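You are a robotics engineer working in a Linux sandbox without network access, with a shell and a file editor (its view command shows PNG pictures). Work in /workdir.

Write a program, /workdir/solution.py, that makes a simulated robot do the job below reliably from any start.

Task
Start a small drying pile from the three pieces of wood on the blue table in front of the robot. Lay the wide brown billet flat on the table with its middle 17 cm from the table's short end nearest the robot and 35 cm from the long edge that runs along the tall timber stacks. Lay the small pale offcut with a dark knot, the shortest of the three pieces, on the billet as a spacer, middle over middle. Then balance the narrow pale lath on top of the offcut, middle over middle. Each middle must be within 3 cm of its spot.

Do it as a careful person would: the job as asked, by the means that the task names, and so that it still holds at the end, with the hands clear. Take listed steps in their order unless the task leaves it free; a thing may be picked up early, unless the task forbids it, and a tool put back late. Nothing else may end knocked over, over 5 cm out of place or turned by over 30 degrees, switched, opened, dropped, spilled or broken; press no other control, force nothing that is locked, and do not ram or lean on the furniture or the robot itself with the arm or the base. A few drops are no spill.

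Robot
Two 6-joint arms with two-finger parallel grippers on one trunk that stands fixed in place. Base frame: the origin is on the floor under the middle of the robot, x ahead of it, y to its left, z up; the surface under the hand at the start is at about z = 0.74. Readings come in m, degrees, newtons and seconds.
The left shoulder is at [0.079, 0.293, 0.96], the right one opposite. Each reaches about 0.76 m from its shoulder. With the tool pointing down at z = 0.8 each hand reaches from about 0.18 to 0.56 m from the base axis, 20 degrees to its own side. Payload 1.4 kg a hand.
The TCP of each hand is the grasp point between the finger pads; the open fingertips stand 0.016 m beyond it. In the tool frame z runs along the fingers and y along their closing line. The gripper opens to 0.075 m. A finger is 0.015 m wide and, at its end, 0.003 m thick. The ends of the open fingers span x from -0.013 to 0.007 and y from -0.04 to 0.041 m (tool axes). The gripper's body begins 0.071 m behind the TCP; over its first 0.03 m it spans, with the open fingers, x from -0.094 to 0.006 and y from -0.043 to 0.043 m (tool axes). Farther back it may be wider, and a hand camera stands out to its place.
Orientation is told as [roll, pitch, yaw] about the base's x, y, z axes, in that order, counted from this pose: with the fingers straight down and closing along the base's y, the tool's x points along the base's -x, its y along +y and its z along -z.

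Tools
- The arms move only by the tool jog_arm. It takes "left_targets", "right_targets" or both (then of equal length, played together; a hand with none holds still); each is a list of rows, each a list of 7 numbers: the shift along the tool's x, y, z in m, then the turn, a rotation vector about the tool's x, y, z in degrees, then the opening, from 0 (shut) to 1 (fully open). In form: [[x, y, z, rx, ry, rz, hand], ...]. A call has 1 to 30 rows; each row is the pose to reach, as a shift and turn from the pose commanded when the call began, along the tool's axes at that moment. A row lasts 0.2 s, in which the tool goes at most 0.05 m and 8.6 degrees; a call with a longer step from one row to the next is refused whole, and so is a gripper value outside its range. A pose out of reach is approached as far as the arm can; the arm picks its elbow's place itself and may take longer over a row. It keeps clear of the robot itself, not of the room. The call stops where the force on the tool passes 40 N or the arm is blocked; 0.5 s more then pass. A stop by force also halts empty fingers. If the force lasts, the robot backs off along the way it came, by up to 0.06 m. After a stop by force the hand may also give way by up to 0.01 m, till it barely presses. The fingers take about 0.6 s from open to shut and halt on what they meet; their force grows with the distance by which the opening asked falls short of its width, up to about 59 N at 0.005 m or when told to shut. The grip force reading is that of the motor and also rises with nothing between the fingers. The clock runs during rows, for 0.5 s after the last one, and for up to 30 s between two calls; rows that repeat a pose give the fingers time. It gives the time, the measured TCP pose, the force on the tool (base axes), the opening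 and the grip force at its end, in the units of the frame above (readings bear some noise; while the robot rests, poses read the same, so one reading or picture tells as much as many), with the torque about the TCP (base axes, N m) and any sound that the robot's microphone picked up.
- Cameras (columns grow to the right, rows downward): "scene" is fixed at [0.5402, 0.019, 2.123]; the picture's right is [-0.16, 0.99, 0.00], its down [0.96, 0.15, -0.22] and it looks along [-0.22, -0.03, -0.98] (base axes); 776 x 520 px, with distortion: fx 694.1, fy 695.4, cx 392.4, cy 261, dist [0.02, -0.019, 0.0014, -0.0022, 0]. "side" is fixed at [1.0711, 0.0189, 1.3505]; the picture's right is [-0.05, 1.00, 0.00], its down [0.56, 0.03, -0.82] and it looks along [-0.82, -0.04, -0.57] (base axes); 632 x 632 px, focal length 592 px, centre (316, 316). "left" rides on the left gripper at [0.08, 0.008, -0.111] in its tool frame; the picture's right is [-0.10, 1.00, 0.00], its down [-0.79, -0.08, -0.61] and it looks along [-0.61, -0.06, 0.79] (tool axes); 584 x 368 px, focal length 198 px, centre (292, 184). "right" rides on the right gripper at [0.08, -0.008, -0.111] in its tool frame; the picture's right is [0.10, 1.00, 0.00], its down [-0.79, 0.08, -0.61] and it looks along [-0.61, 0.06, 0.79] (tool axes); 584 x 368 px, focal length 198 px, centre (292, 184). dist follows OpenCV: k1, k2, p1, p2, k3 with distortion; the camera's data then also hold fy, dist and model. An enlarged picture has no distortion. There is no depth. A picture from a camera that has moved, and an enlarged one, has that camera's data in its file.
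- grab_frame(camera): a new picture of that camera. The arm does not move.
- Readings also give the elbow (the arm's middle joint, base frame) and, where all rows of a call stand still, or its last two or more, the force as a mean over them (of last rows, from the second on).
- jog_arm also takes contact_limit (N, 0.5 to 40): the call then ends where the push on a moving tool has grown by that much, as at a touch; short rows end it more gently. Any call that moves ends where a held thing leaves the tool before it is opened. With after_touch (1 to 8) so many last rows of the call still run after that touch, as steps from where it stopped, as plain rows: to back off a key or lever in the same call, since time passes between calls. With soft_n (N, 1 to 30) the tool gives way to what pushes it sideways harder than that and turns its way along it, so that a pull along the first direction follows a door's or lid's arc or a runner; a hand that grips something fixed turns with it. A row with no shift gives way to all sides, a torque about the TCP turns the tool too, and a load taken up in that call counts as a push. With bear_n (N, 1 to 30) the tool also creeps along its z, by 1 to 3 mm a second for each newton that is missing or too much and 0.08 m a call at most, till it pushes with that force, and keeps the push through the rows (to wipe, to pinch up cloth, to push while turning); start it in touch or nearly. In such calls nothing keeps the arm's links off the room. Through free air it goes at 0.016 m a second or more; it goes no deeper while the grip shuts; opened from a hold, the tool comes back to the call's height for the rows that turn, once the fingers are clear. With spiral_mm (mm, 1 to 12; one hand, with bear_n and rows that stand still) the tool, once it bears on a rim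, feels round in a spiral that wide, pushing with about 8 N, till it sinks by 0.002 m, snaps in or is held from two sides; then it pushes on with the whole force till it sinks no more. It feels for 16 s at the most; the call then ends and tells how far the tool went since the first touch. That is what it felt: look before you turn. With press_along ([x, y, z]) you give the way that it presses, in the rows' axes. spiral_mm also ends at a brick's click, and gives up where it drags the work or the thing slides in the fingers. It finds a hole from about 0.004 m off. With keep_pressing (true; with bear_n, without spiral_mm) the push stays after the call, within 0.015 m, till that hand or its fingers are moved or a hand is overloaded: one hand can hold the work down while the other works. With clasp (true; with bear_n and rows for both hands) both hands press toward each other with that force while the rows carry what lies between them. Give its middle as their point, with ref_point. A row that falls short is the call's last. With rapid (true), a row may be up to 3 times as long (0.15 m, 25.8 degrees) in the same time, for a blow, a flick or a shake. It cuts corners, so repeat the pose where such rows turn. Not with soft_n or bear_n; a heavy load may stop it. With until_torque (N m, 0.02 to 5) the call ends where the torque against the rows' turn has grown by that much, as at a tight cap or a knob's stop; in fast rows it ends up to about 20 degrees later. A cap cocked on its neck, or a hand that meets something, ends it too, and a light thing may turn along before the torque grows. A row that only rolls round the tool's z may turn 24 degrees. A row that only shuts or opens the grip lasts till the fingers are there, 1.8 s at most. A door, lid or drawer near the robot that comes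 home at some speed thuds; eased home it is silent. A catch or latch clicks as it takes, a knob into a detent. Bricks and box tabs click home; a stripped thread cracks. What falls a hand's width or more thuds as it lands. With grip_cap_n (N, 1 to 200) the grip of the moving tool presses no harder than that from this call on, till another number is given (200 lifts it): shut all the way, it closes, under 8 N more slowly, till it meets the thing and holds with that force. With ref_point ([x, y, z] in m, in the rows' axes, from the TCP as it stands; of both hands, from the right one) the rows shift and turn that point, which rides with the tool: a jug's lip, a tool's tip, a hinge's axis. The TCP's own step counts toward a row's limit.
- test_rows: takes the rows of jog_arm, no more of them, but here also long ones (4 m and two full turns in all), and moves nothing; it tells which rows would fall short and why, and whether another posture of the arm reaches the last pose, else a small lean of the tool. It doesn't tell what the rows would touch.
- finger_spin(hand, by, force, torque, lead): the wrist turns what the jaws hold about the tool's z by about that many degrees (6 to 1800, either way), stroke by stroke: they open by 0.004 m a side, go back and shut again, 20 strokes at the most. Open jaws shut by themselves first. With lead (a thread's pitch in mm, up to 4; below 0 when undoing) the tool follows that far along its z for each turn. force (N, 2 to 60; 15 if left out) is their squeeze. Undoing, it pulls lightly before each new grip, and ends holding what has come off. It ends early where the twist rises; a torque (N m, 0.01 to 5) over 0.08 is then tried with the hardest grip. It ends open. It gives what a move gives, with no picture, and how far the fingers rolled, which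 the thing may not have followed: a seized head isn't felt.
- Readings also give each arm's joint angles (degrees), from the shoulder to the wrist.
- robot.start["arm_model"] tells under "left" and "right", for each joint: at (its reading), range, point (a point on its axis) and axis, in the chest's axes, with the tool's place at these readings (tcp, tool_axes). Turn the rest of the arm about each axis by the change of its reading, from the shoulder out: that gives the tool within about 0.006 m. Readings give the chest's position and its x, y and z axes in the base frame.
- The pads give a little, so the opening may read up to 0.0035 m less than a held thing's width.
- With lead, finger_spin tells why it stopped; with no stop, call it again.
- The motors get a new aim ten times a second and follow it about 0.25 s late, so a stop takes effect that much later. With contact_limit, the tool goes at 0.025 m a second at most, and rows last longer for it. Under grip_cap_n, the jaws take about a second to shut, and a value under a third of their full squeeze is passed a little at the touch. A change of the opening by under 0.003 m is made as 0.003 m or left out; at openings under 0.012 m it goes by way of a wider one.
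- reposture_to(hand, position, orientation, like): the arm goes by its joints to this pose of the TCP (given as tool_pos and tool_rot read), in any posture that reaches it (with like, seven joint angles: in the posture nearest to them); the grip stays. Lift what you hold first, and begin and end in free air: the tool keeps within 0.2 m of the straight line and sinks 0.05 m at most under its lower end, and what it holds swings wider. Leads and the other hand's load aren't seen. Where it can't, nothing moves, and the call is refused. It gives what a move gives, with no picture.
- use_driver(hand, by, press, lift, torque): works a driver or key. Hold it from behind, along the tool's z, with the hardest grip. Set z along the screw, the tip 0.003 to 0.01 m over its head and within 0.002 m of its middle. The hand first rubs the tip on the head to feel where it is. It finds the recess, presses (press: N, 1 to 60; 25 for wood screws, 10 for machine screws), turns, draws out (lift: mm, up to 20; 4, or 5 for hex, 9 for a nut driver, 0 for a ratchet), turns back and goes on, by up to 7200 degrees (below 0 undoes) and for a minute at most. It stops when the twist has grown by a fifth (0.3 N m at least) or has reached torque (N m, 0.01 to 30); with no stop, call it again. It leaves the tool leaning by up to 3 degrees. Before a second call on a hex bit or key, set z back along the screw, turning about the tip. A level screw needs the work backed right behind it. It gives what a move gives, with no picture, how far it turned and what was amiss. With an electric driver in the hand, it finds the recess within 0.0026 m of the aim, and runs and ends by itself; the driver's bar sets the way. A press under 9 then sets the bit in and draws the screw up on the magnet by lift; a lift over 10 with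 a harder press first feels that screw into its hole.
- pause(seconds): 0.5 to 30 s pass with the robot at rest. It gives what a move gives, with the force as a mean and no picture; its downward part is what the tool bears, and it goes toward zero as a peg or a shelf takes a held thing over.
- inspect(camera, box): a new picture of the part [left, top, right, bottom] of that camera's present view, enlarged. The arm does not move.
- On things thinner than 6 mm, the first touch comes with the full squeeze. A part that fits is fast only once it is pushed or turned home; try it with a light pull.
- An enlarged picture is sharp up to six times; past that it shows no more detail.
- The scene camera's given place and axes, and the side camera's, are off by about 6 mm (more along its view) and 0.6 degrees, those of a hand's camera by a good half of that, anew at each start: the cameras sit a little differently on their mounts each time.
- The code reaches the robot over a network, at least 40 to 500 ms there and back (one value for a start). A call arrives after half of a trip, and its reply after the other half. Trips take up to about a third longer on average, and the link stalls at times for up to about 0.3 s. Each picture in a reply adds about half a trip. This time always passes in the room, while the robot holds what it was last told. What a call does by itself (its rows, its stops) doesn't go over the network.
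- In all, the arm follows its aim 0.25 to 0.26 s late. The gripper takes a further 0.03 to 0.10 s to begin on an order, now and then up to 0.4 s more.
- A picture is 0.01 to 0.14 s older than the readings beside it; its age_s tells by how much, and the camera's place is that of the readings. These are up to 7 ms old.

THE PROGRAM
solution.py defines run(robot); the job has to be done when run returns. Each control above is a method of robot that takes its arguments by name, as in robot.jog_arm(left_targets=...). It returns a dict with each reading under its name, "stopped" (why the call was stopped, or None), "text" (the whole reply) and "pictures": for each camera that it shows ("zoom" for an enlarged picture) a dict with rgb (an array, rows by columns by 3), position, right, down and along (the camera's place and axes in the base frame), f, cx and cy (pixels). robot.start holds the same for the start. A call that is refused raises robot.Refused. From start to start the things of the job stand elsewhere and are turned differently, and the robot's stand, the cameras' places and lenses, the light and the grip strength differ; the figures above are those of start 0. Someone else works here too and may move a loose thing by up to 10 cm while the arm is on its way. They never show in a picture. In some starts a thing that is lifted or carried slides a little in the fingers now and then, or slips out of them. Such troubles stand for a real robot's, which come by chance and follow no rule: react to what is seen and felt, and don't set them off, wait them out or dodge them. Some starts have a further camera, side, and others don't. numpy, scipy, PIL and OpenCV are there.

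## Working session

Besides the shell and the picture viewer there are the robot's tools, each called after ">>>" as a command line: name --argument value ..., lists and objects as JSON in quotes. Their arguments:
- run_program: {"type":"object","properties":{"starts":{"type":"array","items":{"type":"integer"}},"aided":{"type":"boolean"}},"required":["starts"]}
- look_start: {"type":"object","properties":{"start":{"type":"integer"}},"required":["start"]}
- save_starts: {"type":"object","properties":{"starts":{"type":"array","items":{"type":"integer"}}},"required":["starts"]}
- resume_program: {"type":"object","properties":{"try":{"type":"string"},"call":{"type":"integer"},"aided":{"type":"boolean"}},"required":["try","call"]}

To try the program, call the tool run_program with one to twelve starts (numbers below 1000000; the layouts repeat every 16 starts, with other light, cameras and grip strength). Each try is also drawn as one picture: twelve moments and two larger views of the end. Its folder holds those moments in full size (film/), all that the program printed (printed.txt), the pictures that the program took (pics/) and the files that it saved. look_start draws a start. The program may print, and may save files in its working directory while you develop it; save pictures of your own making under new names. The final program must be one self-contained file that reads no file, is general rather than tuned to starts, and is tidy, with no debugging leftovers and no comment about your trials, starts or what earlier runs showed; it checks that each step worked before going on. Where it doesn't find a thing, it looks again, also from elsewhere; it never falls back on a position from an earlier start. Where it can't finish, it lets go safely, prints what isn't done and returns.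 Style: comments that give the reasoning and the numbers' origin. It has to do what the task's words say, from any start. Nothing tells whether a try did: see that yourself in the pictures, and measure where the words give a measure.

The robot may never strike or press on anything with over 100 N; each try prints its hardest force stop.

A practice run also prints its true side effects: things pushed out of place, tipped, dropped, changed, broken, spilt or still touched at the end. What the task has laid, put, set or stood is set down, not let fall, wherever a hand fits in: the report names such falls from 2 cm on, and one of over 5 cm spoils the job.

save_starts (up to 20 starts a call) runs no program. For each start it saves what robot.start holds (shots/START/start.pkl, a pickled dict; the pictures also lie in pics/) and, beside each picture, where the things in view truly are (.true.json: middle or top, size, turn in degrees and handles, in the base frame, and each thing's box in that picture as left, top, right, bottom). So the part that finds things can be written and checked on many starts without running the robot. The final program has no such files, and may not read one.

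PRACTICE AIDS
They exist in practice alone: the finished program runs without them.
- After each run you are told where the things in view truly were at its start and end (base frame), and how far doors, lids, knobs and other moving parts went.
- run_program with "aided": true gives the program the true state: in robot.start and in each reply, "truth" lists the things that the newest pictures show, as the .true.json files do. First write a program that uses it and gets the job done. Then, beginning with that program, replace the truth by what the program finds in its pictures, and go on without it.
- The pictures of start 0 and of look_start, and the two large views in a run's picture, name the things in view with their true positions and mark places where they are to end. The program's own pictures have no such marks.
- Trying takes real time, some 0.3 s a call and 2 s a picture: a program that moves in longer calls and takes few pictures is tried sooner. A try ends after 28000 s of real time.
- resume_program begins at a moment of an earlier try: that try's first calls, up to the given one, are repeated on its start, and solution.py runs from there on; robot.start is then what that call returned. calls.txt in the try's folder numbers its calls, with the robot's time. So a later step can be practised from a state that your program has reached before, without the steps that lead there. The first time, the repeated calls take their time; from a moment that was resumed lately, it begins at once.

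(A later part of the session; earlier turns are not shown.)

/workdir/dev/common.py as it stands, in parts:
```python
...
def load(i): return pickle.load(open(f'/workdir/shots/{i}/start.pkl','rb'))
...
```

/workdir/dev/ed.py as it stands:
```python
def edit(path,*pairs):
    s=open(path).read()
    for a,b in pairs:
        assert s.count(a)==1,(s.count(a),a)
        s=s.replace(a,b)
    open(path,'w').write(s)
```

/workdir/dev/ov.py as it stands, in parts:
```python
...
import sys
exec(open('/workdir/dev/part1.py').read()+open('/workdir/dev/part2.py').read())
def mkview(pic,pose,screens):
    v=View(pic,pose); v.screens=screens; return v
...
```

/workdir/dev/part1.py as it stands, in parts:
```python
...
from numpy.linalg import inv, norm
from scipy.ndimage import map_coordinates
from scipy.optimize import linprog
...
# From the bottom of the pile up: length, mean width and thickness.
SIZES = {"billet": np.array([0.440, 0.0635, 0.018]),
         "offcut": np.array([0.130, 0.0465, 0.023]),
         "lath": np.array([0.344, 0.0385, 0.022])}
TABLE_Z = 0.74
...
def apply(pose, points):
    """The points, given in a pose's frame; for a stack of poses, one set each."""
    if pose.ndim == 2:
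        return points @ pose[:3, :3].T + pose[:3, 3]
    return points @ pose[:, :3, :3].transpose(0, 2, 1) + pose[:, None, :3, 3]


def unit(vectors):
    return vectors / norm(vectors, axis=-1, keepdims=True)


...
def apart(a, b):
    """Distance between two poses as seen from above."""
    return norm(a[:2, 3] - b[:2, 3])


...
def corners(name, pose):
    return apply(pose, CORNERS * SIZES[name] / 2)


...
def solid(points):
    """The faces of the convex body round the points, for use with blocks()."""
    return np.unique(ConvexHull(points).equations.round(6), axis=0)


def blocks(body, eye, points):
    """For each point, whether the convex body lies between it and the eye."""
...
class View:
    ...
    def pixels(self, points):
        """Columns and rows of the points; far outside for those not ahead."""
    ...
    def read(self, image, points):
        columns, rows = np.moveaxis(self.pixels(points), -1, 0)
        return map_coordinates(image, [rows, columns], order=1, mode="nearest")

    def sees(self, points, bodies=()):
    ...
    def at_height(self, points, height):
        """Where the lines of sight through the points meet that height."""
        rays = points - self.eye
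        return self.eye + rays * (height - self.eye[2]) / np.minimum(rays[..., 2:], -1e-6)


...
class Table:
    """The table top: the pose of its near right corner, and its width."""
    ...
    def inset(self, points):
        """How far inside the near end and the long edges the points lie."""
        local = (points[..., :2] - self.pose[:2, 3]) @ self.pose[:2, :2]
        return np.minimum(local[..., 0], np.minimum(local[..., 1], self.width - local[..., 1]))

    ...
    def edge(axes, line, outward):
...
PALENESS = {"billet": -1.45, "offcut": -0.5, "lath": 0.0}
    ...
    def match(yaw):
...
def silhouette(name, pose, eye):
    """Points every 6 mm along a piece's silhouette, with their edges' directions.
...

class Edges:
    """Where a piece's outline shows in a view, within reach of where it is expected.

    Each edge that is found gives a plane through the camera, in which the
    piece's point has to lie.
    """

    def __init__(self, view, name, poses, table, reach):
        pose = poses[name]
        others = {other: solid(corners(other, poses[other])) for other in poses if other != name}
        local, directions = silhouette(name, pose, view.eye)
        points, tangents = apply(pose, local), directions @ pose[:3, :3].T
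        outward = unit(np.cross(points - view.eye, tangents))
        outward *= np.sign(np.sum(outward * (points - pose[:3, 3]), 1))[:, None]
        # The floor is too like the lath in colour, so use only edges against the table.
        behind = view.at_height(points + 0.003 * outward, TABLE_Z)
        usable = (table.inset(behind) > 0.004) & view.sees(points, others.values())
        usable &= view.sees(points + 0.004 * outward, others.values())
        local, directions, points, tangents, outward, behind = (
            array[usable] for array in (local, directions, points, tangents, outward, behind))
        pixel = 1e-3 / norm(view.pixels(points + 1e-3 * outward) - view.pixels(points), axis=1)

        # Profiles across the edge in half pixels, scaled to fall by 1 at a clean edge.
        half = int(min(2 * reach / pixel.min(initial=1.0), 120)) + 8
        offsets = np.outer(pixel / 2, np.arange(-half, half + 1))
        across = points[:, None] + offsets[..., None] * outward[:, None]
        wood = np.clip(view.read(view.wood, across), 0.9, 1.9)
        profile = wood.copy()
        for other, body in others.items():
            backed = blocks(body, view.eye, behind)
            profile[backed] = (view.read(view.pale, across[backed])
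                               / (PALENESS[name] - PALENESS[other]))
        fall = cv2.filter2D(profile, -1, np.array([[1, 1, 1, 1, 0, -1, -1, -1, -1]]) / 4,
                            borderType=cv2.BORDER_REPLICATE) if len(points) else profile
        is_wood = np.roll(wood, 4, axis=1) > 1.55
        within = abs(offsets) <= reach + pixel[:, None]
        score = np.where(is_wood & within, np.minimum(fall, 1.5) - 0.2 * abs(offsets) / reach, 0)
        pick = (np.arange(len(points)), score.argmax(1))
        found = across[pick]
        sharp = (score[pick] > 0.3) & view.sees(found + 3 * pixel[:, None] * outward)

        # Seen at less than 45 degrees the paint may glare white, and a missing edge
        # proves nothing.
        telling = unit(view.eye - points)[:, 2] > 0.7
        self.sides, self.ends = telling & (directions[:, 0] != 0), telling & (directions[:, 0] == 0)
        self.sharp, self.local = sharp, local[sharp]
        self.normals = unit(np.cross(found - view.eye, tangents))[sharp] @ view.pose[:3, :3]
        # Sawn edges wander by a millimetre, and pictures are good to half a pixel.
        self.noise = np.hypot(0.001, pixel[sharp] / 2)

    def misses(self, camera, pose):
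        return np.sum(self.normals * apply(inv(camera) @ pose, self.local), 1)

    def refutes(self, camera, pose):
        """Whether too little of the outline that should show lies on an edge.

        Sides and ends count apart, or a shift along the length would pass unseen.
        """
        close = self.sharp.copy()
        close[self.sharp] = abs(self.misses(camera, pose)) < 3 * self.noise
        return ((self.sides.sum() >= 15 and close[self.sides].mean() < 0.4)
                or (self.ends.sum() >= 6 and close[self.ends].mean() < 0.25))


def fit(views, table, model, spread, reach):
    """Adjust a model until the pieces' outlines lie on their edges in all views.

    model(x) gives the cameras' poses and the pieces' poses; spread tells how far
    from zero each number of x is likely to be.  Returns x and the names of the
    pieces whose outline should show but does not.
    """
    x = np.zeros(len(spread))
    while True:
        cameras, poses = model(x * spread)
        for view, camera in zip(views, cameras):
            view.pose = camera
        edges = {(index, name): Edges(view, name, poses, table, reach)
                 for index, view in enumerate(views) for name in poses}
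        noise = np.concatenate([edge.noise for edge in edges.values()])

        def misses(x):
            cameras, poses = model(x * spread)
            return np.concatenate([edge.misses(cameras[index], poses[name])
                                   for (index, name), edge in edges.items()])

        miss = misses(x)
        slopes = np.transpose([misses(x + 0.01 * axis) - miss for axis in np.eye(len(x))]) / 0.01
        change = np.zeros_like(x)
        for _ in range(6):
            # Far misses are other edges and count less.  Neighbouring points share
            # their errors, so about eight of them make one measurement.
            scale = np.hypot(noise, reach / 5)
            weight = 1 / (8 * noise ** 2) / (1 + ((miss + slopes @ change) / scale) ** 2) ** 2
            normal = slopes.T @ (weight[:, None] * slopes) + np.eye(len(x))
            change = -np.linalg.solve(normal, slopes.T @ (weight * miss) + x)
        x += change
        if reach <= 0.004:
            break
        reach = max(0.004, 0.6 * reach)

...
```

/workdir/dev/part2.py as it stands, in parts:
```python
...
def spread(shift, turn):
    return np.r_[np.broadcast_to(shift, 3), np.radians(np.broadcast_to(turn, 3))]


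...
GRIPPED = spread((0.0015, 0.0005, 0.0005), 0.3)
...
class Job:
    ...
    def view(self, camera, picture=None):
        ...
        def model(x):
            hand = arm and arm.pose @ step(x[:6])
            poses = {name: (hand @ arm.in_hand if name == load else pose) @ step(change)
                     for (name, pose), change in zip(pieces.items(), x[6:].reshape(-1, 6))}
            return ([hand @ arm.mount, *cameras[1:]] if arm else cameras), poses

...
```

```bash
cd /workdir/dev; cat > tr.sh <<'EOF'
#!/bin/sh
# tr.sh run from to : compact trace; only the named piece's columns (4th arg) are kept
sed 's/  */ /g; s/\[ /[/g; s/ \]/]/g' /workdir/runs/$1/trace.txt | sed -n "$2,$3p" | python3 -c "
import sys
keep='$4'
for l in sys.stdin:
    p=l.rstrip().split(' | ')
    print(' | '.join([p[0]]+[q for q in p[1:] if q[0] in keep]), 'ASTRAY'+l.split('ASTRAY')[1].rstrip() if 'ASTRAY' in l and p[-1][0] not in keep else '')
"
EOF
chmod +x tr.sh; ./tr.sh 009_start3 3 9 o; python3 ov.py 009_start3 0 3; echo; ./tr.sh 009_start9 3 52 b
```

```text
look#0 | o [266.6 180.2 751.5] [0. -0. -1.6] err [5.6 6.2 0.5] tilt 0 ASTRAY {'offcut'}
look#1 | o [269.6 165.2 751.5] [0. -0. -1.8] err [8.6 -8.8 0.5] tilt 0 ASTRAY {'lath'}
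look#2 l dhand [6.5 0.2 -8.5] [3.1 1.1 -3.8] drift [6.5 0.2 -8.5] [3.1 1.1 -3.8] | o [265.9 167.8 751.5] [0. -0. -1.3] err [4.9 -6.2 0.5] tilt 0 ASTRAY {'billet'} 
look#3 r dhand [-0.2 1.8 -12.8] [-3. 1.3 -3.9] drift [-0.2 1.8 -12.8] [-3. 1.3 -3.9] | o [269.6 166.3 751.5] [-0. -0. -1.5] err [8.6 -7.7 0.5] tilt 0 
== carry ('lath', 'right', 0, 0) cost 1.3 [532. -255. 751.] -90 
 jog 22.2 r 9 [-293.6 93.7 55.9] [-2.4 -2.3 25.9 1.] -> [465.6 -304.6 877.3] [2.5, -2.3, 4.3] F [-8.6, -0.3, -1.4] w 0.0751 0.0 
look#4 r dhand [1.7 6.5 2.5] [0.7 -0.5 -0.6] drift [1.5 8.2 -10.3] [-2.3 0.9 -4.5] | o [269.6 165.2 751.5] [0. 0. -1.8] err [8.6 -8.8 0.5] tilt 0 ASTRAY {'offcut'} 
0 0 {'billet': (73, 73, 20, 20), 'offcut': (28, 23, 10, 1), 'lath': (114, 114, 18, 18)} {'offcut'}
3 0 {'billet': (73, 70, 18, 9), 'lath': (100, 100, 9, 9), 'offcut': (0, 0, 0, 0)} set()

look#0 | b [183.1 -79.3 749.] [0. -0. 90.] err [-2.9 6.7 0.] tilt 0 
look#1 l dhand [-5.3 4.4 -1.] [-1.1 1.7 -0.1] drift [-5.3 4.4 -1.] [-1.1 1.7 -0.1] | b [183.7 -79.6 749.] [0. -0. 90.] err [-2.3 6.4 -0.] tilt 0 
look#2 r dhand [-3.6 3.5 -2.6] [3.1 1.7 -0.4] drift [-3.6 3.5 -2.6] [3.1 1.7 -0.4] | b [183.8 -79.7 749.] [0. 0. 90.] err [-2.2 6.3 -0.] tilt 0 
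== draw ('billet', 'right', 'draw', 10) cost 3.0 [293.1 -79.3 749.] 90 
 jog 21.4 r 13 [-170.6 415.9 66.9] [0.9 8.6 29.7 0.] -> [199.1 -84. 865.3] [-3.4, 7.7, 0.5] F [-2.4, -3.7, -0.1] w 0.0 39.2 
look#3 r dhand [0.1 -3. 2.7] [-1.8 0.6 -0.1] drift [-3.5 0.5 0.1] [1.3 2.3 -0.5] | b [182.8 -79.2 749.] [0. 0. 89.9] err [-3.2 6.8 -0.] tilt 0 
 jog 23.7 r 5 [-10.5 8.7 77.3] [-2.1 0. 0.3 0.] -> [202. -78. 789.1] [-1.0, 7.4, -0.1] F [0.1, 0.7, 1.3] w 0.0 39.7 
 jog 24.7 r 2 [2.6 -1.7 2.5] [0.3 0.3 -0.3 0.] -> [198.9 -80.7 786.1] [-1.3, 7.8, 0.0] F [-1.0, -1.1, 1.9] w 0.0 38.8 
look#4 r dhand [0.8 0. 0.3] [-0.2 0.1 0.2] drift [-2.7 0.6 0.4] [1.1 2.4 -0.2] | b [182.7 -78.9 749.] [0. -0. 90.] err [-3.3 7.1 -0.] tilt 0 
 jog 26.3 r 2 [1. 1. -0.6] [-0.2 -0.1 -0.1 0.] -> [198.1 -79.6 786.1] [-1.1, 7.9, 0.1] F [-0.4, -0.5, 1.5] w 0.0 39.4 
 jog 27.3 r 2 [-0.6 0.2 3.9] [0. -0.3 -0. 0.] -> [198. -78.6 783.5] [-0.7, 7.5, 0.1] F [1.3, -0.1, 2.4] w 0.0 39.2 
 jog 28.3 r 2 [-0.7 -0.8 4.] [0.4 0.1 -0. 0.] -> [196.3 -81.3 778.] [-1.3, 8.1, 0.1] F [0.3, 1.1, -0.6] w 0.0 39.6 
 jog 29.3 r 2 [-2.4 1.9 3.7] [-0.2 -0.5 -0. 0.] -> [198.2 -79.1 774.8] [-0.9, 7.7, 0.2] F [-1.3, -1.5, 1.7] w 0.0 39.1 
 jog 30.3 r 2 [-0.5 -0.3 4.] [0.2 -0.1 0.1 0.] -> [198.2 -78.4 773.8] [-0.9, 7.6, 0.2] F [0.6, -1.5, 4.6] w 0.0 39.8 
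 jog 31.3 r 2 [-0.5 -1. 4.] [0.2 0. 0.1 0.] -> [198.7 -78.4 773.5] [-0.8, 7.5, 0.1] F [-0.2, -1.6, 7.3] w 0.0 39.3 
 touch above -1.3 lateral [0.5 1.] 
 jog 34.9 r 15 [-109.1 -0.4 -14.4] [0. 0. 0. 0.] ['bear_n', 'press_along'] -> [271.1 -87.1 771.7] [-2.9, 16.7, -0.5] F [-6.6, -1.7, 10.0] w 0.0 39.4 
 jog 36.7 r 6 [-36. -0.2 -10.8] [0. 0. 0. 0.] ['bear_n', 'press_along'] -> [315.5 -82.2 771.8] [-1.9, 15.1, -0.4] F [-6.5, -1.6, 8.2] w 0.0 39.7 
 jog 38.1 r 4 [23.4 -2.9 -3.9] [0. -0. 0. 0.] -> [312.8 -80.6 772.5] [-0.6, 11.6, -0.3] F [2.9, 0.4, 9.0] w 0.0 39.0 
 jog 39.9 r 6 [7. -0.4 -34.3] [0. 0. -0. 0.] -> [318.7 -83.5 784.3] [-1.8, 8.6, 0.0] F [1.6, -0.2, -2.2] w 0.0 39.1 
 jog 43.5 r 15 [77.1 -451.1 -121.2] [2.2 -10.9 -29.9 1.] -> [263.7 -530.4 932.6] [-3.0, -2.1, 30.1] F [-2.1, 3.1, -1.1] w 0.075 0.0 
look#5 | b [292.9 -78.8 749.] [0. -0. 90.] err [-1.1 2.2 -0.] tilt 0 ASTRAY {'billet'}
look#6 | b [291.2 -72.9 749.] [-0. -0. 75.4] err [-2.8 8.1 0.] tilt 0 
== carry ('billet', 'right', 0, 0) cost 0.8 [320. -67. 749.] 110 
 jog 48.4 r 13 [-252.4 383.9 62.3] [-1. 0.2 -45.6 1.] -> [290.2 -73.4 864.8] [-2.6, -0.3, 76.1] F [-3.7, -4.4, -0.8] w 0.075 0.1 
look#7 r dhand [-1.4 2. -8.4] [-0.1 0.2 0.1] drift [-4.1 2.6 -8.1] [1. 2.5 -0.1] | b [291.3 -73.3 749.] [0. -0. 75.4] err [-2.7 7.7 0.] tilt 0 
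 jog 50.8 r 5 [1.5 -0.7 71.1] [0. 0.8 0.5 1.] -> [295. -71.3 797.4] [-2.5, -0.1, 75.6] F [-1.9, -1.9, 1.5] w 0.075 0.0 
 jog 51.8 r 2 [4.4 -1.4 3.4] [0.2 0.4 0.1 1.] -> [294.7 -76.8 793.2] [-2.7, 0.4, 75.5] F [-0.1, 0.1, 1.6] w 0.075 0.0 
look#8 r dhand [-0.5 0.1 1.] [-0.1 0.1 0.1] drift [-4.6 2.7 -7.] [0.8 2.6 -0.1] | b [291.4 -73.1 749.] [0. -0. 75.3] err [-2.6 7.9 0.] tilt 0 
 jog 53.5 r 2 [-1.8 0.3 0.3] [-0.1 -0.1 0.1 1.] -> [294.2 -77.4 792.] [-2.6, 0.6, 75.5] F [-1.9, -1.2, 1.7] w 0.075 0.1 
 jog 54.5 r 2 [-2. -1.4 -1.] [0.1 -0.5 0.1 1.] -> [294.8 -77. 791.5] [-2.6, 0.5, 75.3] F [-1.8, -2.0, 0.5] w 0.075 0.0 
 jog 55.5 r 2 [-1.4 -1. -1.5] [0.1 -0.4 -0.1 1.] -> [295.3 -76.4 791.8] [-2.7, 0.4, 75.4] F [-1.2, -1.3, 0.0] w 0.075 0.0 
 jog 56.4 r 2 [-0.7 -0.6 -1.2] [0. -0.3 -0. 1.] -> [296.8 -75.5 792.8] [-2.8, 0.2, 75.3] F [-1.0, -1.8, 0.5] w 0.075 0.2 
 jog 58.0 r 5 [0.4 1.8 24.3] [-0.1 -0.1 -0.1 1.] -> [300.3 -70.3 777.] [-3.2, -0.7, 75.4] F [-0.4, 0.9, 4.6] w 0.0748 0.0 
!! Setback('the fingers do not get round the billet') 
 jog 59.8 r 6 [-0.4 -2. -34.9] [0. -0. -0. 1.] -> [296.3 -75.8 798.4] [-2.6, 0.6, 75.4] F [0.1, 1.1, -2.3] w 0.075 0.0 
 jog 63.4 r 15 [451.6 -90.5 -129.9] [-0.1 -0.5 45.3 1.] -> [265.3 -533.2 936.1] [-2.1, -2.6, 30.2] F [-1.3, 1.8, -0.6] w 0.075 0.0 
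look#9 | b [291.1 -73. 749.] [0. -0. 75.4] err [-2.9 8. 0.] tilt 0 
== carry ('billet', 'left', 180, 0) cost 1.0 [320. -67. 749.] 65 
 jog 67.8 l 17 [-336.6 -507.5 63.2] [-2.3 -0.2 74.5 1.] -> [297.2 -78.1 871.5] [2.1, 0.4, -103.9] F [-3.1, 6.3, -1.1] w 0.075 0.0 
look#10 l dhand [2.2 1.4 -10.1] [0.4 -0. 0.2] drift [-3.1 5.8 -11.1] [-0.6 1.7 0.1] | b [290.9 -72.9 749.] [0. 0. 75.5] err [-3.1 8.1 0.] tilt 0 
 jog 70.0 l 5 [-3.3 -3.9 74.1] [0.4 0.6 0.7 1.] -> [297. -81.2 799.2] [2.0, 0.7, -104.8] F [-1.0, 1.1, 0.8] w 0.075 0.1 
 jog 71.0 l 2 [1.6 -3.6 2.] [0.5 0.4 -0.2 1.] -> [295.1 -78.5 795.4] [1.4, 1.3, -104.8] F [-0.1, -0.4, 1.9] w 0.075 0.0 
look#11 l dhand [1.2 0.1 -1.2] [0.2 0. 0.] drift [-1.9 5.8 -12.2] [-0.5 1.7 0.1] | b [291. -72.9 749.] [0. 0. 75.5] err [-3. 8.1 0.] tilt 0 
 jog 72.6 l 2 [-1.6 -1. -2.6] [-0.3 -0.5 -0.2 1.] -> [294.7 -78.9 795.7] [1.4, 1.3, -104.9] F [-0.2, 0.6, 0.7] w 0.075 0.1 
 jog 73.6 l 2 [-0.2 -1.8 -2.6] [-0.1 -0.4 -0.3 1.] -> [290.6 -77.3 791.9] [1.1, 1.6, -104.5] F [2.9, -3.7, -0.4] w 0.075 0.0 
 jog 74.6 l 2 [-0.6 2.6 -6.3] [-0.4 -0.7 0.1 1.] -> [290.6 -76. 794.1] [1.2, 1.5, -104.5] F [1.6, -2.1, -1.2] w 0.075 0.1 
 jog 75.5 l 2 [-1.9 2.9 -4.1] [-0.3 -0.6 0.1 1.] -> [292.4 -78. 798.1] [1.4, 0.9, -104.3] F [-0.7, 0.8, -1.2] w 0.075 0.1 
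 jog 77.1 l 5 [-0.9 0. 24.4] [-0.1 -0. 0.3 1.] -> [295.1 -85. 789.3] [2.7, -0.5, -104.6] F [-1.8, 3.4, 1.3] w 0.075 0.0 
!! Setback('the fingers do not get round the billet') 
```

View /workdir/pics/o.png

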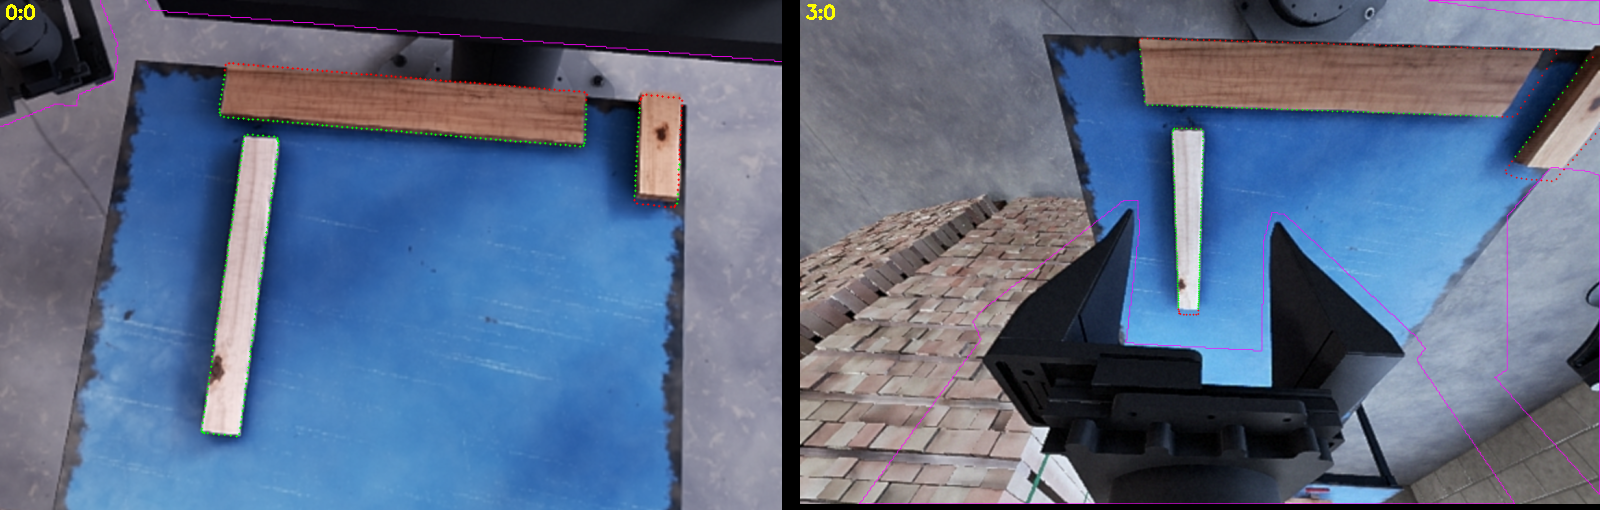

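```bash
cd /workdir/dev; n=$(grep -n '== draw' ../runs/009_start8/trace.txt | head -1 | cut -d: -f1); ./tr.sh 009_start8 $n $((n+42)) l | cut -c1-190; cat > t_dbg.py <<'EOF'
from ov import *
np.set_printoptions(precision=2,suppress=True,linewidth=200)
L=pickle.load(open('/workdir/runs/009_start3/log.pkl','rb')); r=L[0]
v=mkview(*r['views'][0]); P=r['after']['offcut']; print(r['pieces']['offcut'][:3,3],P[:3,3])
for y in (-.015,0,.015):
    pts=apply(P,np.c_[np.arange(0.045,0.08,0.002),np.full(18,y),np.full(18,-.0115)])
    print(v.read(v.wood,pts))
EOF
python3 t_dbg.py
```

```text
== draw ('lath', 'right', 'draw', -18) cost 3.7 [599.4 -292.7 751.] 0 
 jog 118.1 r 11 [-371.6 36.6 98.6] [4.7 -16.8 29.9 0.] -> [571.4 -287.9 870.] [2.6, -21.2, 2.1] F [-13.0, -0.9, -1.3] w 0.0 39.3 
look#17 r dhand [1.8 6.3 -3.] [0.7 -0.1 0.5] drift [-11. -0.3 -10.] [-1.4 2.6 -2.2] | l [678.9 -293.8 751.] [0. 0. 0.5] err [-11.1 -3.8 0.] tilt 0 
 jog 121.0 r 5 [26.5 -9.5 62.9] [1.2 0.6 0. 0.] -> [573.3 -291.5 805.4] [1.8, -20.9, 1.8] F [0.6, -0.4, 1.9] w 0.0 39.1 
 jog 122.1 r 2 [5.1 -3. 2.3] [0.3 0.3 -0.3 0.] -> [569.4 -293.2 798.8] [1.6, -20.2, 1.8] F [0.8, 0.7, 1.3] w 0.0 39.5 
look#18 r dhand [0.4 -0.4 0.7] [-0. 0. -0.] drift [-10.5 -0.8 -9.3] [-1.4 2.6 -2.2] | l [678.9 -293.5 751.] [0. -0. 0.4] err [-11.1 -3.5 0.] tilt 0 
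 jog 124.1 r 2 [-0.3 -0.1 -1.9] [0.1 -0.4 -0.2 0.] -> [566. -294. 793.8] [1.1, -19.8, 2.3] F [3.5, 0.1, 0.0] w 0.0 39.7 
 jog 125.2 r 2 [-5.2 0.4 -5.4] [-0.3 -0.8 0.2 0.] -> [566.4 -294.5 794.3] [1.1, -20.0, 2.3] F [4.5, 0.2, -2.1] w 0.0 39.3 
 jog 126.3 r 2 [-4.7 0.9 -5.1] [-0.3 -0.6 0.2 0.] -> [570. -294.4 801.5] [1.2, -20.8, 2.2] F [5.9, -0.1, -1.0] w 0.0 39.3 
 jog 127.5 r 2 [2.3 0.7 3.4] [-0.2 0.2 0.1 0.] -> [569.5 -294.3 800.1] [1.2, -20.8, 2.3] F [3.2, 0.2, -1.7] w 0.0 39.5 
 jog 128.6 r 2 [1.8 0.6 3.6] [-0.2 0.2 0.2 0.] -> [569.2 -293.4 799.7] [1.4, -20.7, 1.9] F [-3.3, 0.0, 0.2] w 0.0 39.0 
 jog 129.7 r 2 [1.5 -0.3 3.7] [-0.1 0.1 -0.2 0.] -> [570.5 -292.9 799.5] [1.5, -21.0, 1.9] F [-3.6, -0.2, 0.7] w 0.0 38.8 
 touch above 10.8 lateral [1.4 0.7] 
!! Setback('the fingertips do not meet the lath') 
 jog 131.7 r 6 [-12.5 0.9 -32.7] [-0. 0. 0. 0.] -> [567.2 -293.3 821.7] [1.5, -19.7, 1.9] F [0.1, -0.1, -2.9] w 0.0 39.0 
 jog 135.1 r 13 [246.9 -220.3 -219.2] [-4.4 16.7 -29.6 1.] -> [273.8 -530.4 937.] [-0.5, -4.6, 32.1] F [2.4, -2.5, 0.2] w 0.0747 0.0 
look#19 | l [679.1 -292.6 751.] [0. -0. 0.] err [-10.9 -2.6 0.] tilt 0 
== draw ('lath', 'right', 'draw', -18) cost 4.2 [599.1 -292.6 751.] 0 
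 jog 139.0 r 11 [-370.4 45.9 97.3] [4.7 -15.9 29.6 0.] -> [566.1 -291. 875.6] [1.5, -21.0, 2.2] F [-0.2, 0.2, 0.1] w 0.0 43.1 
look#20 r dhand [0.2 1.5 -2.1] [0.2 0. -0.1] drift [-10.3 0.8 -11.4] [-1.3 2.6 -2.3] | l [679.2 -293.4 751.] [0. 0. 0.4] err [-10.8 -3.4 0.] tilt 0 
 jog 141.7 r 5 [23.4 -7.2 68.8] [0.3 0.4 -0. 0.] -> [571. -293.4 807.3] [1.3, -20.8, 2.2] F [0.3, 0.0, 1.4] w 0.0 42.6 
 jog 142.9 r 2 [3.4 -1.7 3.5] [0. 0.2 -0. 0.] -> [568. -295.9 801.1] [1.3, -20.4, 2.2] F [-2.6, 1.2, 2.1] w 0.0 42.3 
look#21 r dhand [0.3 0.3 1.3] [0. 0. -0.] drift [-10. 1.1 -10.2] [-1.2 2.6 -2.3] | l [679.1 -292.7 751.] [0. -0. 0.2] err [-10.9 -2.7 0.] tilt 0 
 jog 145.0 r 2 [-0.8 2. -0.4] [0.1 -0.2 0.1 0.] -> [567.8 -294.8 800.9] [1.2, -20.4, 2.2] F [-6.6, 0.5, 0.4] w 0.0 42.2 
 jog 146.1 r 2 [0.6 0.6 4.1] [0. -0.2 0.1 0.] -> [569.9 -294.8 798.8] [0.9, -20.9, 2.1] F [-1.1, 0.1, 2.0] w 0.0 42.7 
 jog 147.3 r 2 [2.5 0.7 3.3] [-0.3 0.3 0.1 0.] -> [568.4 -294.9 794.7] [1.2, -20.8, 2.1] F [1.0, 0.0, 1.5] w 0.0 42.6 
 jog 148.4 r 2 [1.1 0.7 3.9] [-0. 0.2 0.1 0.] -> [567.8 -294.7 789.] [1.2, -20.5, 2.0] F [2.6, -0.2, 1.2] w 0.0 42.5 
 jog 149.5 r 2 [0.6 0.5 4.1] [-0.1 -0.1 -0. 0.] -> [568.7 -293.6 786.2] [1.2, -20.5, 2.1] F [-0.9, 0.0, 1.4] w 0.0 43.0 
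 jog 150.6 r 2 [1.4 -0.6 3.7] [-0. -0.1 0. 0.] -> [569.3 -294.6 781.8] [1.2, -20.6, 2.1] F [1.8, 0.2, 1.4] w 0.0 43.0 
 jog 151.7 r 2 [2. 0.4 3.5] [-0. -0. 0.1 0.] -> [569.3 -294.1 781.4] [1.2, -20.6, 2.1] F [0.9, 0.0, 3.3] w 0.0 43.1 
 jog 152.8 r 2 [2. -0.1 3.5] [-0. -0. 0.1 0.] -> [569.2 -294.1 781.1] [1.2, -20.7, 2.1] F [0.1, 0.8, 4.9] w 0.0 42.7 
 touch above -8.4 lateral [0.5 0.] 
 jog 155.8 r 11 [74.8 3.5 -28.2] [0. -0. -0. 0.] ['bear_n', 'press_along'] -> [553. -293. 780.6] [0.9, -34.5, 1.9] F [4.9, -0.9, 9.5] w 0.0 42.8 
 jog 158.3 r 9 [52.6 2.6 -36.1] [0. 0. -0. 0.] ['bear_n', 'press_along'] -> [501.2 -292.2 780.6] [1.0, -37.1, 1.8] F [5.6, -0.6, 11.4] w 0.0 42.6 
 jog 159.6 r 3 [9.6 0.5 -7.2] [-0. -0. 0. 0.] ['bear_n', 'press_along'] -> [491.6 -292.3 780.7] [1.0, -37.9, 1.8] F [5.0, -0.1, 9.8] w 0.0 42.4 
 jog 161.9 r 8 [-49.3 -0.8 25.7] [-0. -0. -0. 0.] -> [498.3 -292.2 778.2] [1.3, -27.5, 1.7] F [-9.9, -1.3, 25.3] w 0.0 42.1 
 jog 163.9 r 6 [-16.2 0.7 -31.] [0. -0. -0. 0.] -> [498.2 -292.6 781.5] [1.3, -27.0, 1.6] F [-3.4, -1.0, 6.0] w 0.0 42.2 
 jog 167.2 r 13 [137.2 -226.3 -253.2] [-6.4 23.8 -29.7 1.] -> [263.3 -525.8 936.9] [4.4, 2.8, 32.5] F [3.7, -2.1, -1.5] w 0.0751 0.1 
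look#22 | l [598.5 -303.2 751.] [0. -0. 2.2] err [-11.5 -2.2 0.] tilt 0 
== carry ('lath', 'right', 0, -25) cost 1.5 [361.7 -78.9 792.] 90 
 jog 170.9 r 12 [-412.9 -2.2 46.6] [9.3 -31.2 26.7 1.] -> [606.1 -310.3 879.7] [0.4, -28.4, 4.6] F [-7.4, -0.8, -1.3] w 0.0751 0.1 
look#23 r dhand [1.6 2.2 -0.4] [0.2 -0.4 -0.2] drift [-8.4 3.3 -10.5] [-1. 2.2 -2.5] | l [597.9 -303.9 751.] [0. 0. 2.3] err [-12.1 -2.9 0.] tilt 0 
 jog 173.6 r 5 [36.6 2.7 68.6] [-0.4 1.2 0.1 1.] -> [609.3 -306.9 803.9] [0.6, -27.6, 4.7] F [0.5, -0.9, 2.1] w 0.0751 0.0 
[0.27 0.18 0.75] [0.27 0.18 0.75]
[2.14 2.13 2.12 2.1  2.07 2.02 1.81 1.41 0.76 0.32 0.2  0.19 0.16 0.14 0.14 0.19 0.24 0.28]
[2.22 2.22 2.2  2.18 2.15 2.03 1.73 1.2  0.57 0.24 0.12 0.11 0.17 0.2  0.22 0.28 0.34 0.37]
[2.19 2.18 2.17 2.15 2.15 2.06 1.85 1.41 0.87 0.62 0.6  0.66 0.72 0.73 0.69 0.62 0.58 0.57]
```

```bash
cd /workdir/dev; cat >> t_dbg.py <<'EOF'
tb=Table(*r['table'])
print(r['pieces']['offcut'][:3,3]*1000,P[:3,3]*1000)
for reach in (.012,.0072,.004):
    e=Edges(v,'offcut',r['pieces'],tb,reach); print(reach,e.ends.sum(),(e.misses(v.pose,r['pieces']['offcut'])*1000)[e.ends[e.sharp]], e.local[e.ends[e.sharp]].T*1000, e.noise[0])
EOF
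python3 t_dbg.py
```

```text
[0.27 0.18 0.75] [0.27 0.18 0.75]
[2.14 2.13 2.12 2.1  2.07 2.02 1.81 1.41 0.76 0.32 0.2  0.19 0.16 0.14 0.14 0.19 0.24 0.28]
[2.22 2.22 2.2  2.18 2.15 2.03 1.73 1.2  0.57 0.24 0.12 0.11 0.17 0.2  0.22 0.28 0.34 0.37]
[2.19 2.18 2.17 2.15 2.15 2.06 1.85 1.41 0.87 0.62 0.6  0.66 0.72 0.73 0.69 0.62 0.58 0.57]
[267.05 178.42 751.5 ] [266.57 180.19 751.5 ]
0.012 10 [6.04 6.03 7.04 8.04 7.04 6.03 9.8  5.85 1.94] [[ 65.    65.    65.    65.    65.    65.    65.    65.    65.  ]
 [-13.29  -6.64   0.     6.64  13.29  19.93  23.25  23.25  23.25]
 [-11.5  -11.5  -11.5  -11.5  -11.5  -11.5   -7.67   0.     7.67]] 0.0014284756658335047
0.0072 10 [6.04 6.03 7.04 7.04 7.04 6.03 1.94] [[ 65.    65.    65.    65.    65.    65.    65.  ]
 [-13.29  -6.64   0.     6.64  13.29  19.93  23.25]
 [-11.5  -11.5  -11.5  -11.5  -11.5  -11.5    7.67]] 0.0014284756658335047
0.004 10 [5.03 5.03 5.03 5.03 5.02 1.94] [[ 65.    65.    65.    65.    65.    65.  ]
 [-13.29  -6.64   0.    13.29  19.93  23.25]
 [-11.5  -11.5  -11.5  -11.5  -11.5    7.67]] 0.0014284756658335047
```

```bash
cd /workdir/dev; python3 - <<'EOF'
from ed import edit
s=open('part1.py').read()
a=s.index('class Edges:'); b=s.index('def fit(')
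s=s[:a]+'''class Edges:
    """Where a piece's outline shows in a view, within reach of where it is expected.

    Each edge that is found gives a plane through the camera, in which the
    piece's point has to lie.
    """

    def __init__(self, view, name, poses, table, reach):
        pose = poses[name]
        others = {other: solid(corners(other, poses[other])) for other in poses if other != name}
        local, directions = silhouette(name, pose, view.eye)
        points, tangents = apply(pose, local), directions @ pose[:3, :3].T
        outward = unit(np.cross(points - view.eye, tangents))
        outward *= np.sign(np.sum(outward * (points - pose[:3, 3]), 1))[:, None]
        # The floor is too like the lath in colour, so use only edges against the table.
        behind = view.at_height(points + 0.004 * outward, TABLE_Z)
        usable = (table.inset(behind) > 0.003) & view.sees(points, others.values())
        usable &= view.sees(points + 0.005 * outward, others.values())
        local, directions, points, tangents, outward, behind = (
            array[usable] for array in (local, directions, points, tangents, outward, behind))
        pixel = 1e-3 / norm(view.pixels(points + 1e-3 * outward) - view.pixels(points), axis=1)

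        def profiles(offsets):
            """The colour across the outline, scaled to fall by 1 at a clean edge."""
            across = points[:, None] + offsets[..., None] * outward[:, None]
            colour = np.clip(view.read(view.wood, across), 0.9, 1.9)
            for other, body in others.items():
                backed = blocks(body, view.eye, behind)
                colour[backed] = view.read(view.pale, across[backed]) / (PALENESS[name] - PALENESS[other])
            return across, colour

        # Search in half pixels for a fall that has wood on its inner side.
        half = int(min(2 * reach / pixel.min(initial=1.0), 120)) + 8
        offsets = np.outer(pixel / 2, np.arange(-half, half + 1))
        across, colour = profiles(offsets)
        fall = correlate1d(colour, np.array([1, 1, 1, 1, 0, -1, -1, -1, -1]) / 4, mode="nearest")
        is_wood = np.roll(view.read(view.wood, across), 4, axis=1) > 1.55
        within = abs(offsets) <= reach + pixel[:, None]
        score = np.where(is_wood & within, np.minimum(fall, 1.5) - 0.2 * abs(offsets) / reach, 0)
        pick = (np.arange(len(points)), score.argmax(1))
        found = across[pick]
        sharp = (score[pick] > 0.3) & view.sees(found + 3 * pixel[:, None] * outward)
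        self.local = local[sharp]
        self.normals = unit(np.cross(found - view.eye, tangents))[sharp] @ view.pose[:3, :3]
        # Sawn edges wander by a millimetre, and pictures are good to half a pixel.
        self.noise = np.hypot(0.001, pixel[sharp] / 2)

        # The piece is absent if the colour is the same 6 mm inside and outside most of
        # its sides or ends.  These count apart, or a shift along the length would pass
        # unseen.  Seen at under 45 degrees the paint may glare, which proves nothing.
        inner, outer = profiles(np.array([[-0.006, 0.006]]))[1].T
        steep, end = unit(view.eye - points)[:, 2] > 0.7, directions[:, 0] == 0
        self.absent = any(part.sum() >= least and np.mean((inner - outer)[part] > 0.35) < 0.35
                          for part, least in ((steep & ~end, 15), (steep & end, 6)))

    def misses(self, camera, pose):
        return np.sum(self.normals * apply(inv(camera) @ pose, self.local), 1)


'''+s[b:]
open('part1.py','w').write(s)
edit('part1.py',("import map_coordinates","import correlate1d, map_coordinates"),
("scale = np.hypot(noise, reach / 5)","scale = np.hypot(noise, reach / 2.5)"),
('''    cameras, poses = model(x * spread)
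    return x * spread, {name for (index, name), edge in edges.items()
                        if edge.refutes(cameras[index], poses[name])}
''','''    return x * spread, [{name for name in poses if edges[index, name].absent} for index in range(len(views))]
'''),
('''Returns x and the names of the
    pieces whose outline should show but does not.''','''Returns x and, for each view, the
    pieces whose outline should show but does not.'''))
EOF
cat > replay.py <<'EOF'
from ov import *
import glob, types
np.set_printoptions(precision=1,suppress=True,linewidth=200)
def records(pat):
    for f in sorted(glob.glob(f'/workdir/runs/{pat}/log.pkl')):
        for i,r in enumerate(pickle.load(open(f,'rb'))): yield f.split('/')[-2],i,r
def rematch(r,hand=None,pieces=None,doubt=None,reach=None,in_hand=None,views=None):
    job=types.SimpleNamespace(table=Table(*r['table']))
    arm=r['arm'] and types.SimpleNamespace(**r['arm'])
    if hand is not None: arm.pose=hand
    vs=views or [mkview(*v) for v in r['views']]
    return Job.match(job,vs,pieces or r['pieces'],reach or r['reach'],arm,r['doubt'] if doubt is None else doubt,GRIPPED if in_hand is None else in_hand)
EOF
cat > t_w.py <<'EOF'
from replay import *
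import replay,ov
# hand z against assumed width, loose prior, hand view only, single piece
for run,i,r in records('00[89]_start[0789]'):
    a=r['arm']
    if not a or a['load'] or len(r['views'])<2 or r['astray']: continue
    n=min(r['after'],key=lambda n:apart(r['after'][n],r['hand']))
    out=[]
    for dw in (0,0.0015):
        ov.SIZES[n][1]+=dw
        h,P,ast=rematch(r,r['hand'],r['after'],spread(0.01,1.0),0.006)
        ov.SIZES[n][1]-=dw
        out.append((h-a['pose'])[2,3]*1000)
    print(run[4:],i,n,'z %.3f'%r['hand'][2,3],'cum %.1f'%((r['hand']-a['pose'])[2,3]*1000),np.array(out)-(r['hand']-a['pose'])[2,3]*1000,ast)
EOF
python3 t_w.py | head -70
```

```text
start7 7 billet z 0.860 cum -1.4 [-0.4  3.9] [set(), set()]
start7 8 billet z 0.789 cum 1.4 [0.9 4.4] [set(), set()]
start7 9 billet z 0.764 cum 0.6 [1.3 4.1] [set(), set()]
start7 14 offcut z 0.865 cum 2.8 [1.9 2. ] [set(), set()]
start7 15 offcut z 0.796 cum 1.6 [1.5 1.5] [set(), set()]
start7 16 offcut z 0.764 cum 0.6 [1.6 1.4] [set(), set()]
start7 21 lath z 0.862 cum -4.4 [-0.8  4.3] [set(), set()]
start7 22 lath z 0.790 cum 1.2 [1.6 6.1] [set(), set()]
start7 23 lath z 0.771 cum 0.6 [2.3 6.4] [set(), set()]
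start0 3 billet z 0.862 cum -1.0 [-0.4 -0.4] [set(), set()]
start0 4 billet z 0.786 cum -1.0 [-0.2 -0.2] [set(), set()]
start0 6 billet z 0.856 cum -7.2 [-2.2  2.1] [set(), set()]
start0 7 billet z 0.785 cum 1.6 [0.8 4. ] [set(), set()]
start0 8 billet z 0.765 cum 0.9 [1.9 4.5] [set(), set()]
start0 13 offcut z 0.860 cum -4.1 [0.6 0.8] [set(), set()]
start0 14 offcut z 0.793 cum 0.8 [2.4 2.5] [set(), set()]
start0 15 offcut z 0.771 cum 0.5 [2.8 2.9] [set(), set()]
start0 20 lath z 0.864 cum 1.8 [1.6 5.7] [set(), set()]
start0 21 lath z 0.792 cum 1.1 [1.1 6. ] [set(), set()]
start0 22 lath z 0.762 cum 0.9 [2.9 6.6] [set(), set()]
start8 3 billet z 0.858 cum -9.2 [-2.1  1.8] [set(), set()]
start8 4 billet z 0.789 cum 0.5 [0.5 3.4] [set(), set()]
start8 5 billet z 0.766 cum 0.6 [1.1 3.8] [set(), set()]
start8 10 offcut z 0.858 cum -1.6 [-0.9  0.9] [set(), set()]
start8 11 offcut z 0.790 cum -0.2 [-0.   1.7] [set(), set()]
start8 12 offcut z 0.770 cum 0.1 [0.6 2.1] [set(), set()]
start8 17 lath z 0.860 cum -3.0 [-2.3  2.5] [set(), set()]
start8 18 lath z 0.789 cum 0.7 [1.  4.7] [set(), set()]
start8 20 lath z 0.864 cum -2.1 [-1.5  3.3] [set(), set()]
start8 21 lath z 0.791 cum 1.3 [1.7 5.5] [set(), set()]
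start8 23 lath z 0.869 cum -0.4 [-1.7  2.5] [set(), set()]
start8 24 lath z 0.790 cum 1.8 [0.8 3.7] [set(), set()]
start8 25 lath z 0.769 cum 0.8 [1.1 3.4] [set(), set()]
start9 3 billet z 0.866 cum 2.7 [0.1 0.1] [set(), set()]
start9 4 billet z 0.786 cum 0.3 [0.3 0.2] [set(), set()]
start9 7 billet z 0.857 cum -8.4 [-2.3  1.9] [set(), set()]
start9 8 billet z 0.786 cum 1.0 [0.5 3.7] [set(), set()]
start9 10 billet z 0.860 cum -10.1 [-2.6  1. ] [set(), set()]
start9 11 billet z 0.783 cum -1.2 [-0.2  2.8] [set(), set()]
start9 13 billet z 0.863 cum -1.7 [-1.1  3. ] [set(), set()]
start9 14 billet z 0.788 cum 1.7 [0.8 3.6] [set(), set()]
start9 15 billet z 0.768 cum 0.7 [1.2 3.5] [set(), set()]
start9 20 offcut z 0.866 cum 3.9 [-0.   3.8] [set(), set()]
start9 21 offcut z 0.792 cum 1.7 [2.8 4.5] [set(), set()]
start9 22 offcut z 0.766 cum 0.8 [3.8 5.2] [set(), set()]
start9 27 lath z 0.865 cum 5.6 [-2.   0.4] [set(), set()]
start9 28 lath z 0.787 cum -1.6 [-1.7  1.9] [set(), set()]
start9 29 lath z 0.766 cum -0.3 [-0.4  3. ] [set(), set()]
```

```bash
cd /workdir/dev; sed -i 's/0.440, 0.0635, 0.018/0.440, 0.065, 0.018/; s/0.130, 0.0465, 0.023/0.130, 0.048, 0.023/; s/0.344, 0.0385, 0.022/0.344, 0.040, 0.022/' part1.py; cat > t_b.py <<'EOF'
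from replay import *
from collections import defaultdict
A=defaultdict(list)
for run,i,r in records('00[89]_start[0789]'):
    if r['arm'] or r['astray']: continue
    v=mkview(*r['views'][0]); tb=Table(*r['table'])
    _,P,_=rematch(r,None,r['after'],reach=0.005,views=[v])
    for n in P:
        e=Edges(v,n,P,tb,0.004); m=e.misses(v.pose,P[n])
        nw=e.normals@v.pose[:3,:3].T; sg=np.sign(np.sum(nw*(e.local@P[n][:3,:3].T),1)); out=-m*sg*1000
        for ax in (0,1):
            sel=np.isclose(abs(e.local[:,ax]),SIZES[n][ax]/2)&~np.isclose(abs(e.local[:,1-ax]),SIZES[n][1-ax]/2)
            a,b=out[sel&(e.local[:,ax]>0)],out[sel&(e.local[:,ax]<0)]
            if len(a)>3 and len(b)>3: A[n,ax].append(a.mean()+b.mean())
for k in sorted(A): print(k,'excess %.1f sd %.1f n %d'%(np.mean(A[k]),np.std(A[k]),len(A[k])))
EOF
python3 t_b.py
```

```text
('billet', 0) excess 0.2 sd 0.9 n 24
('billet', 1) excess -0.6 sd 0.3 n 22
('lath', 0) excess -0.3 sd 0.3 n 24
('lath', 1) excess 0.1 sd 0.5 n 24
('offcut', 0) excess -0.1 sd 0.3 n 24
('offcut', 1) excess -0.3 sd 0.9 n 17
```

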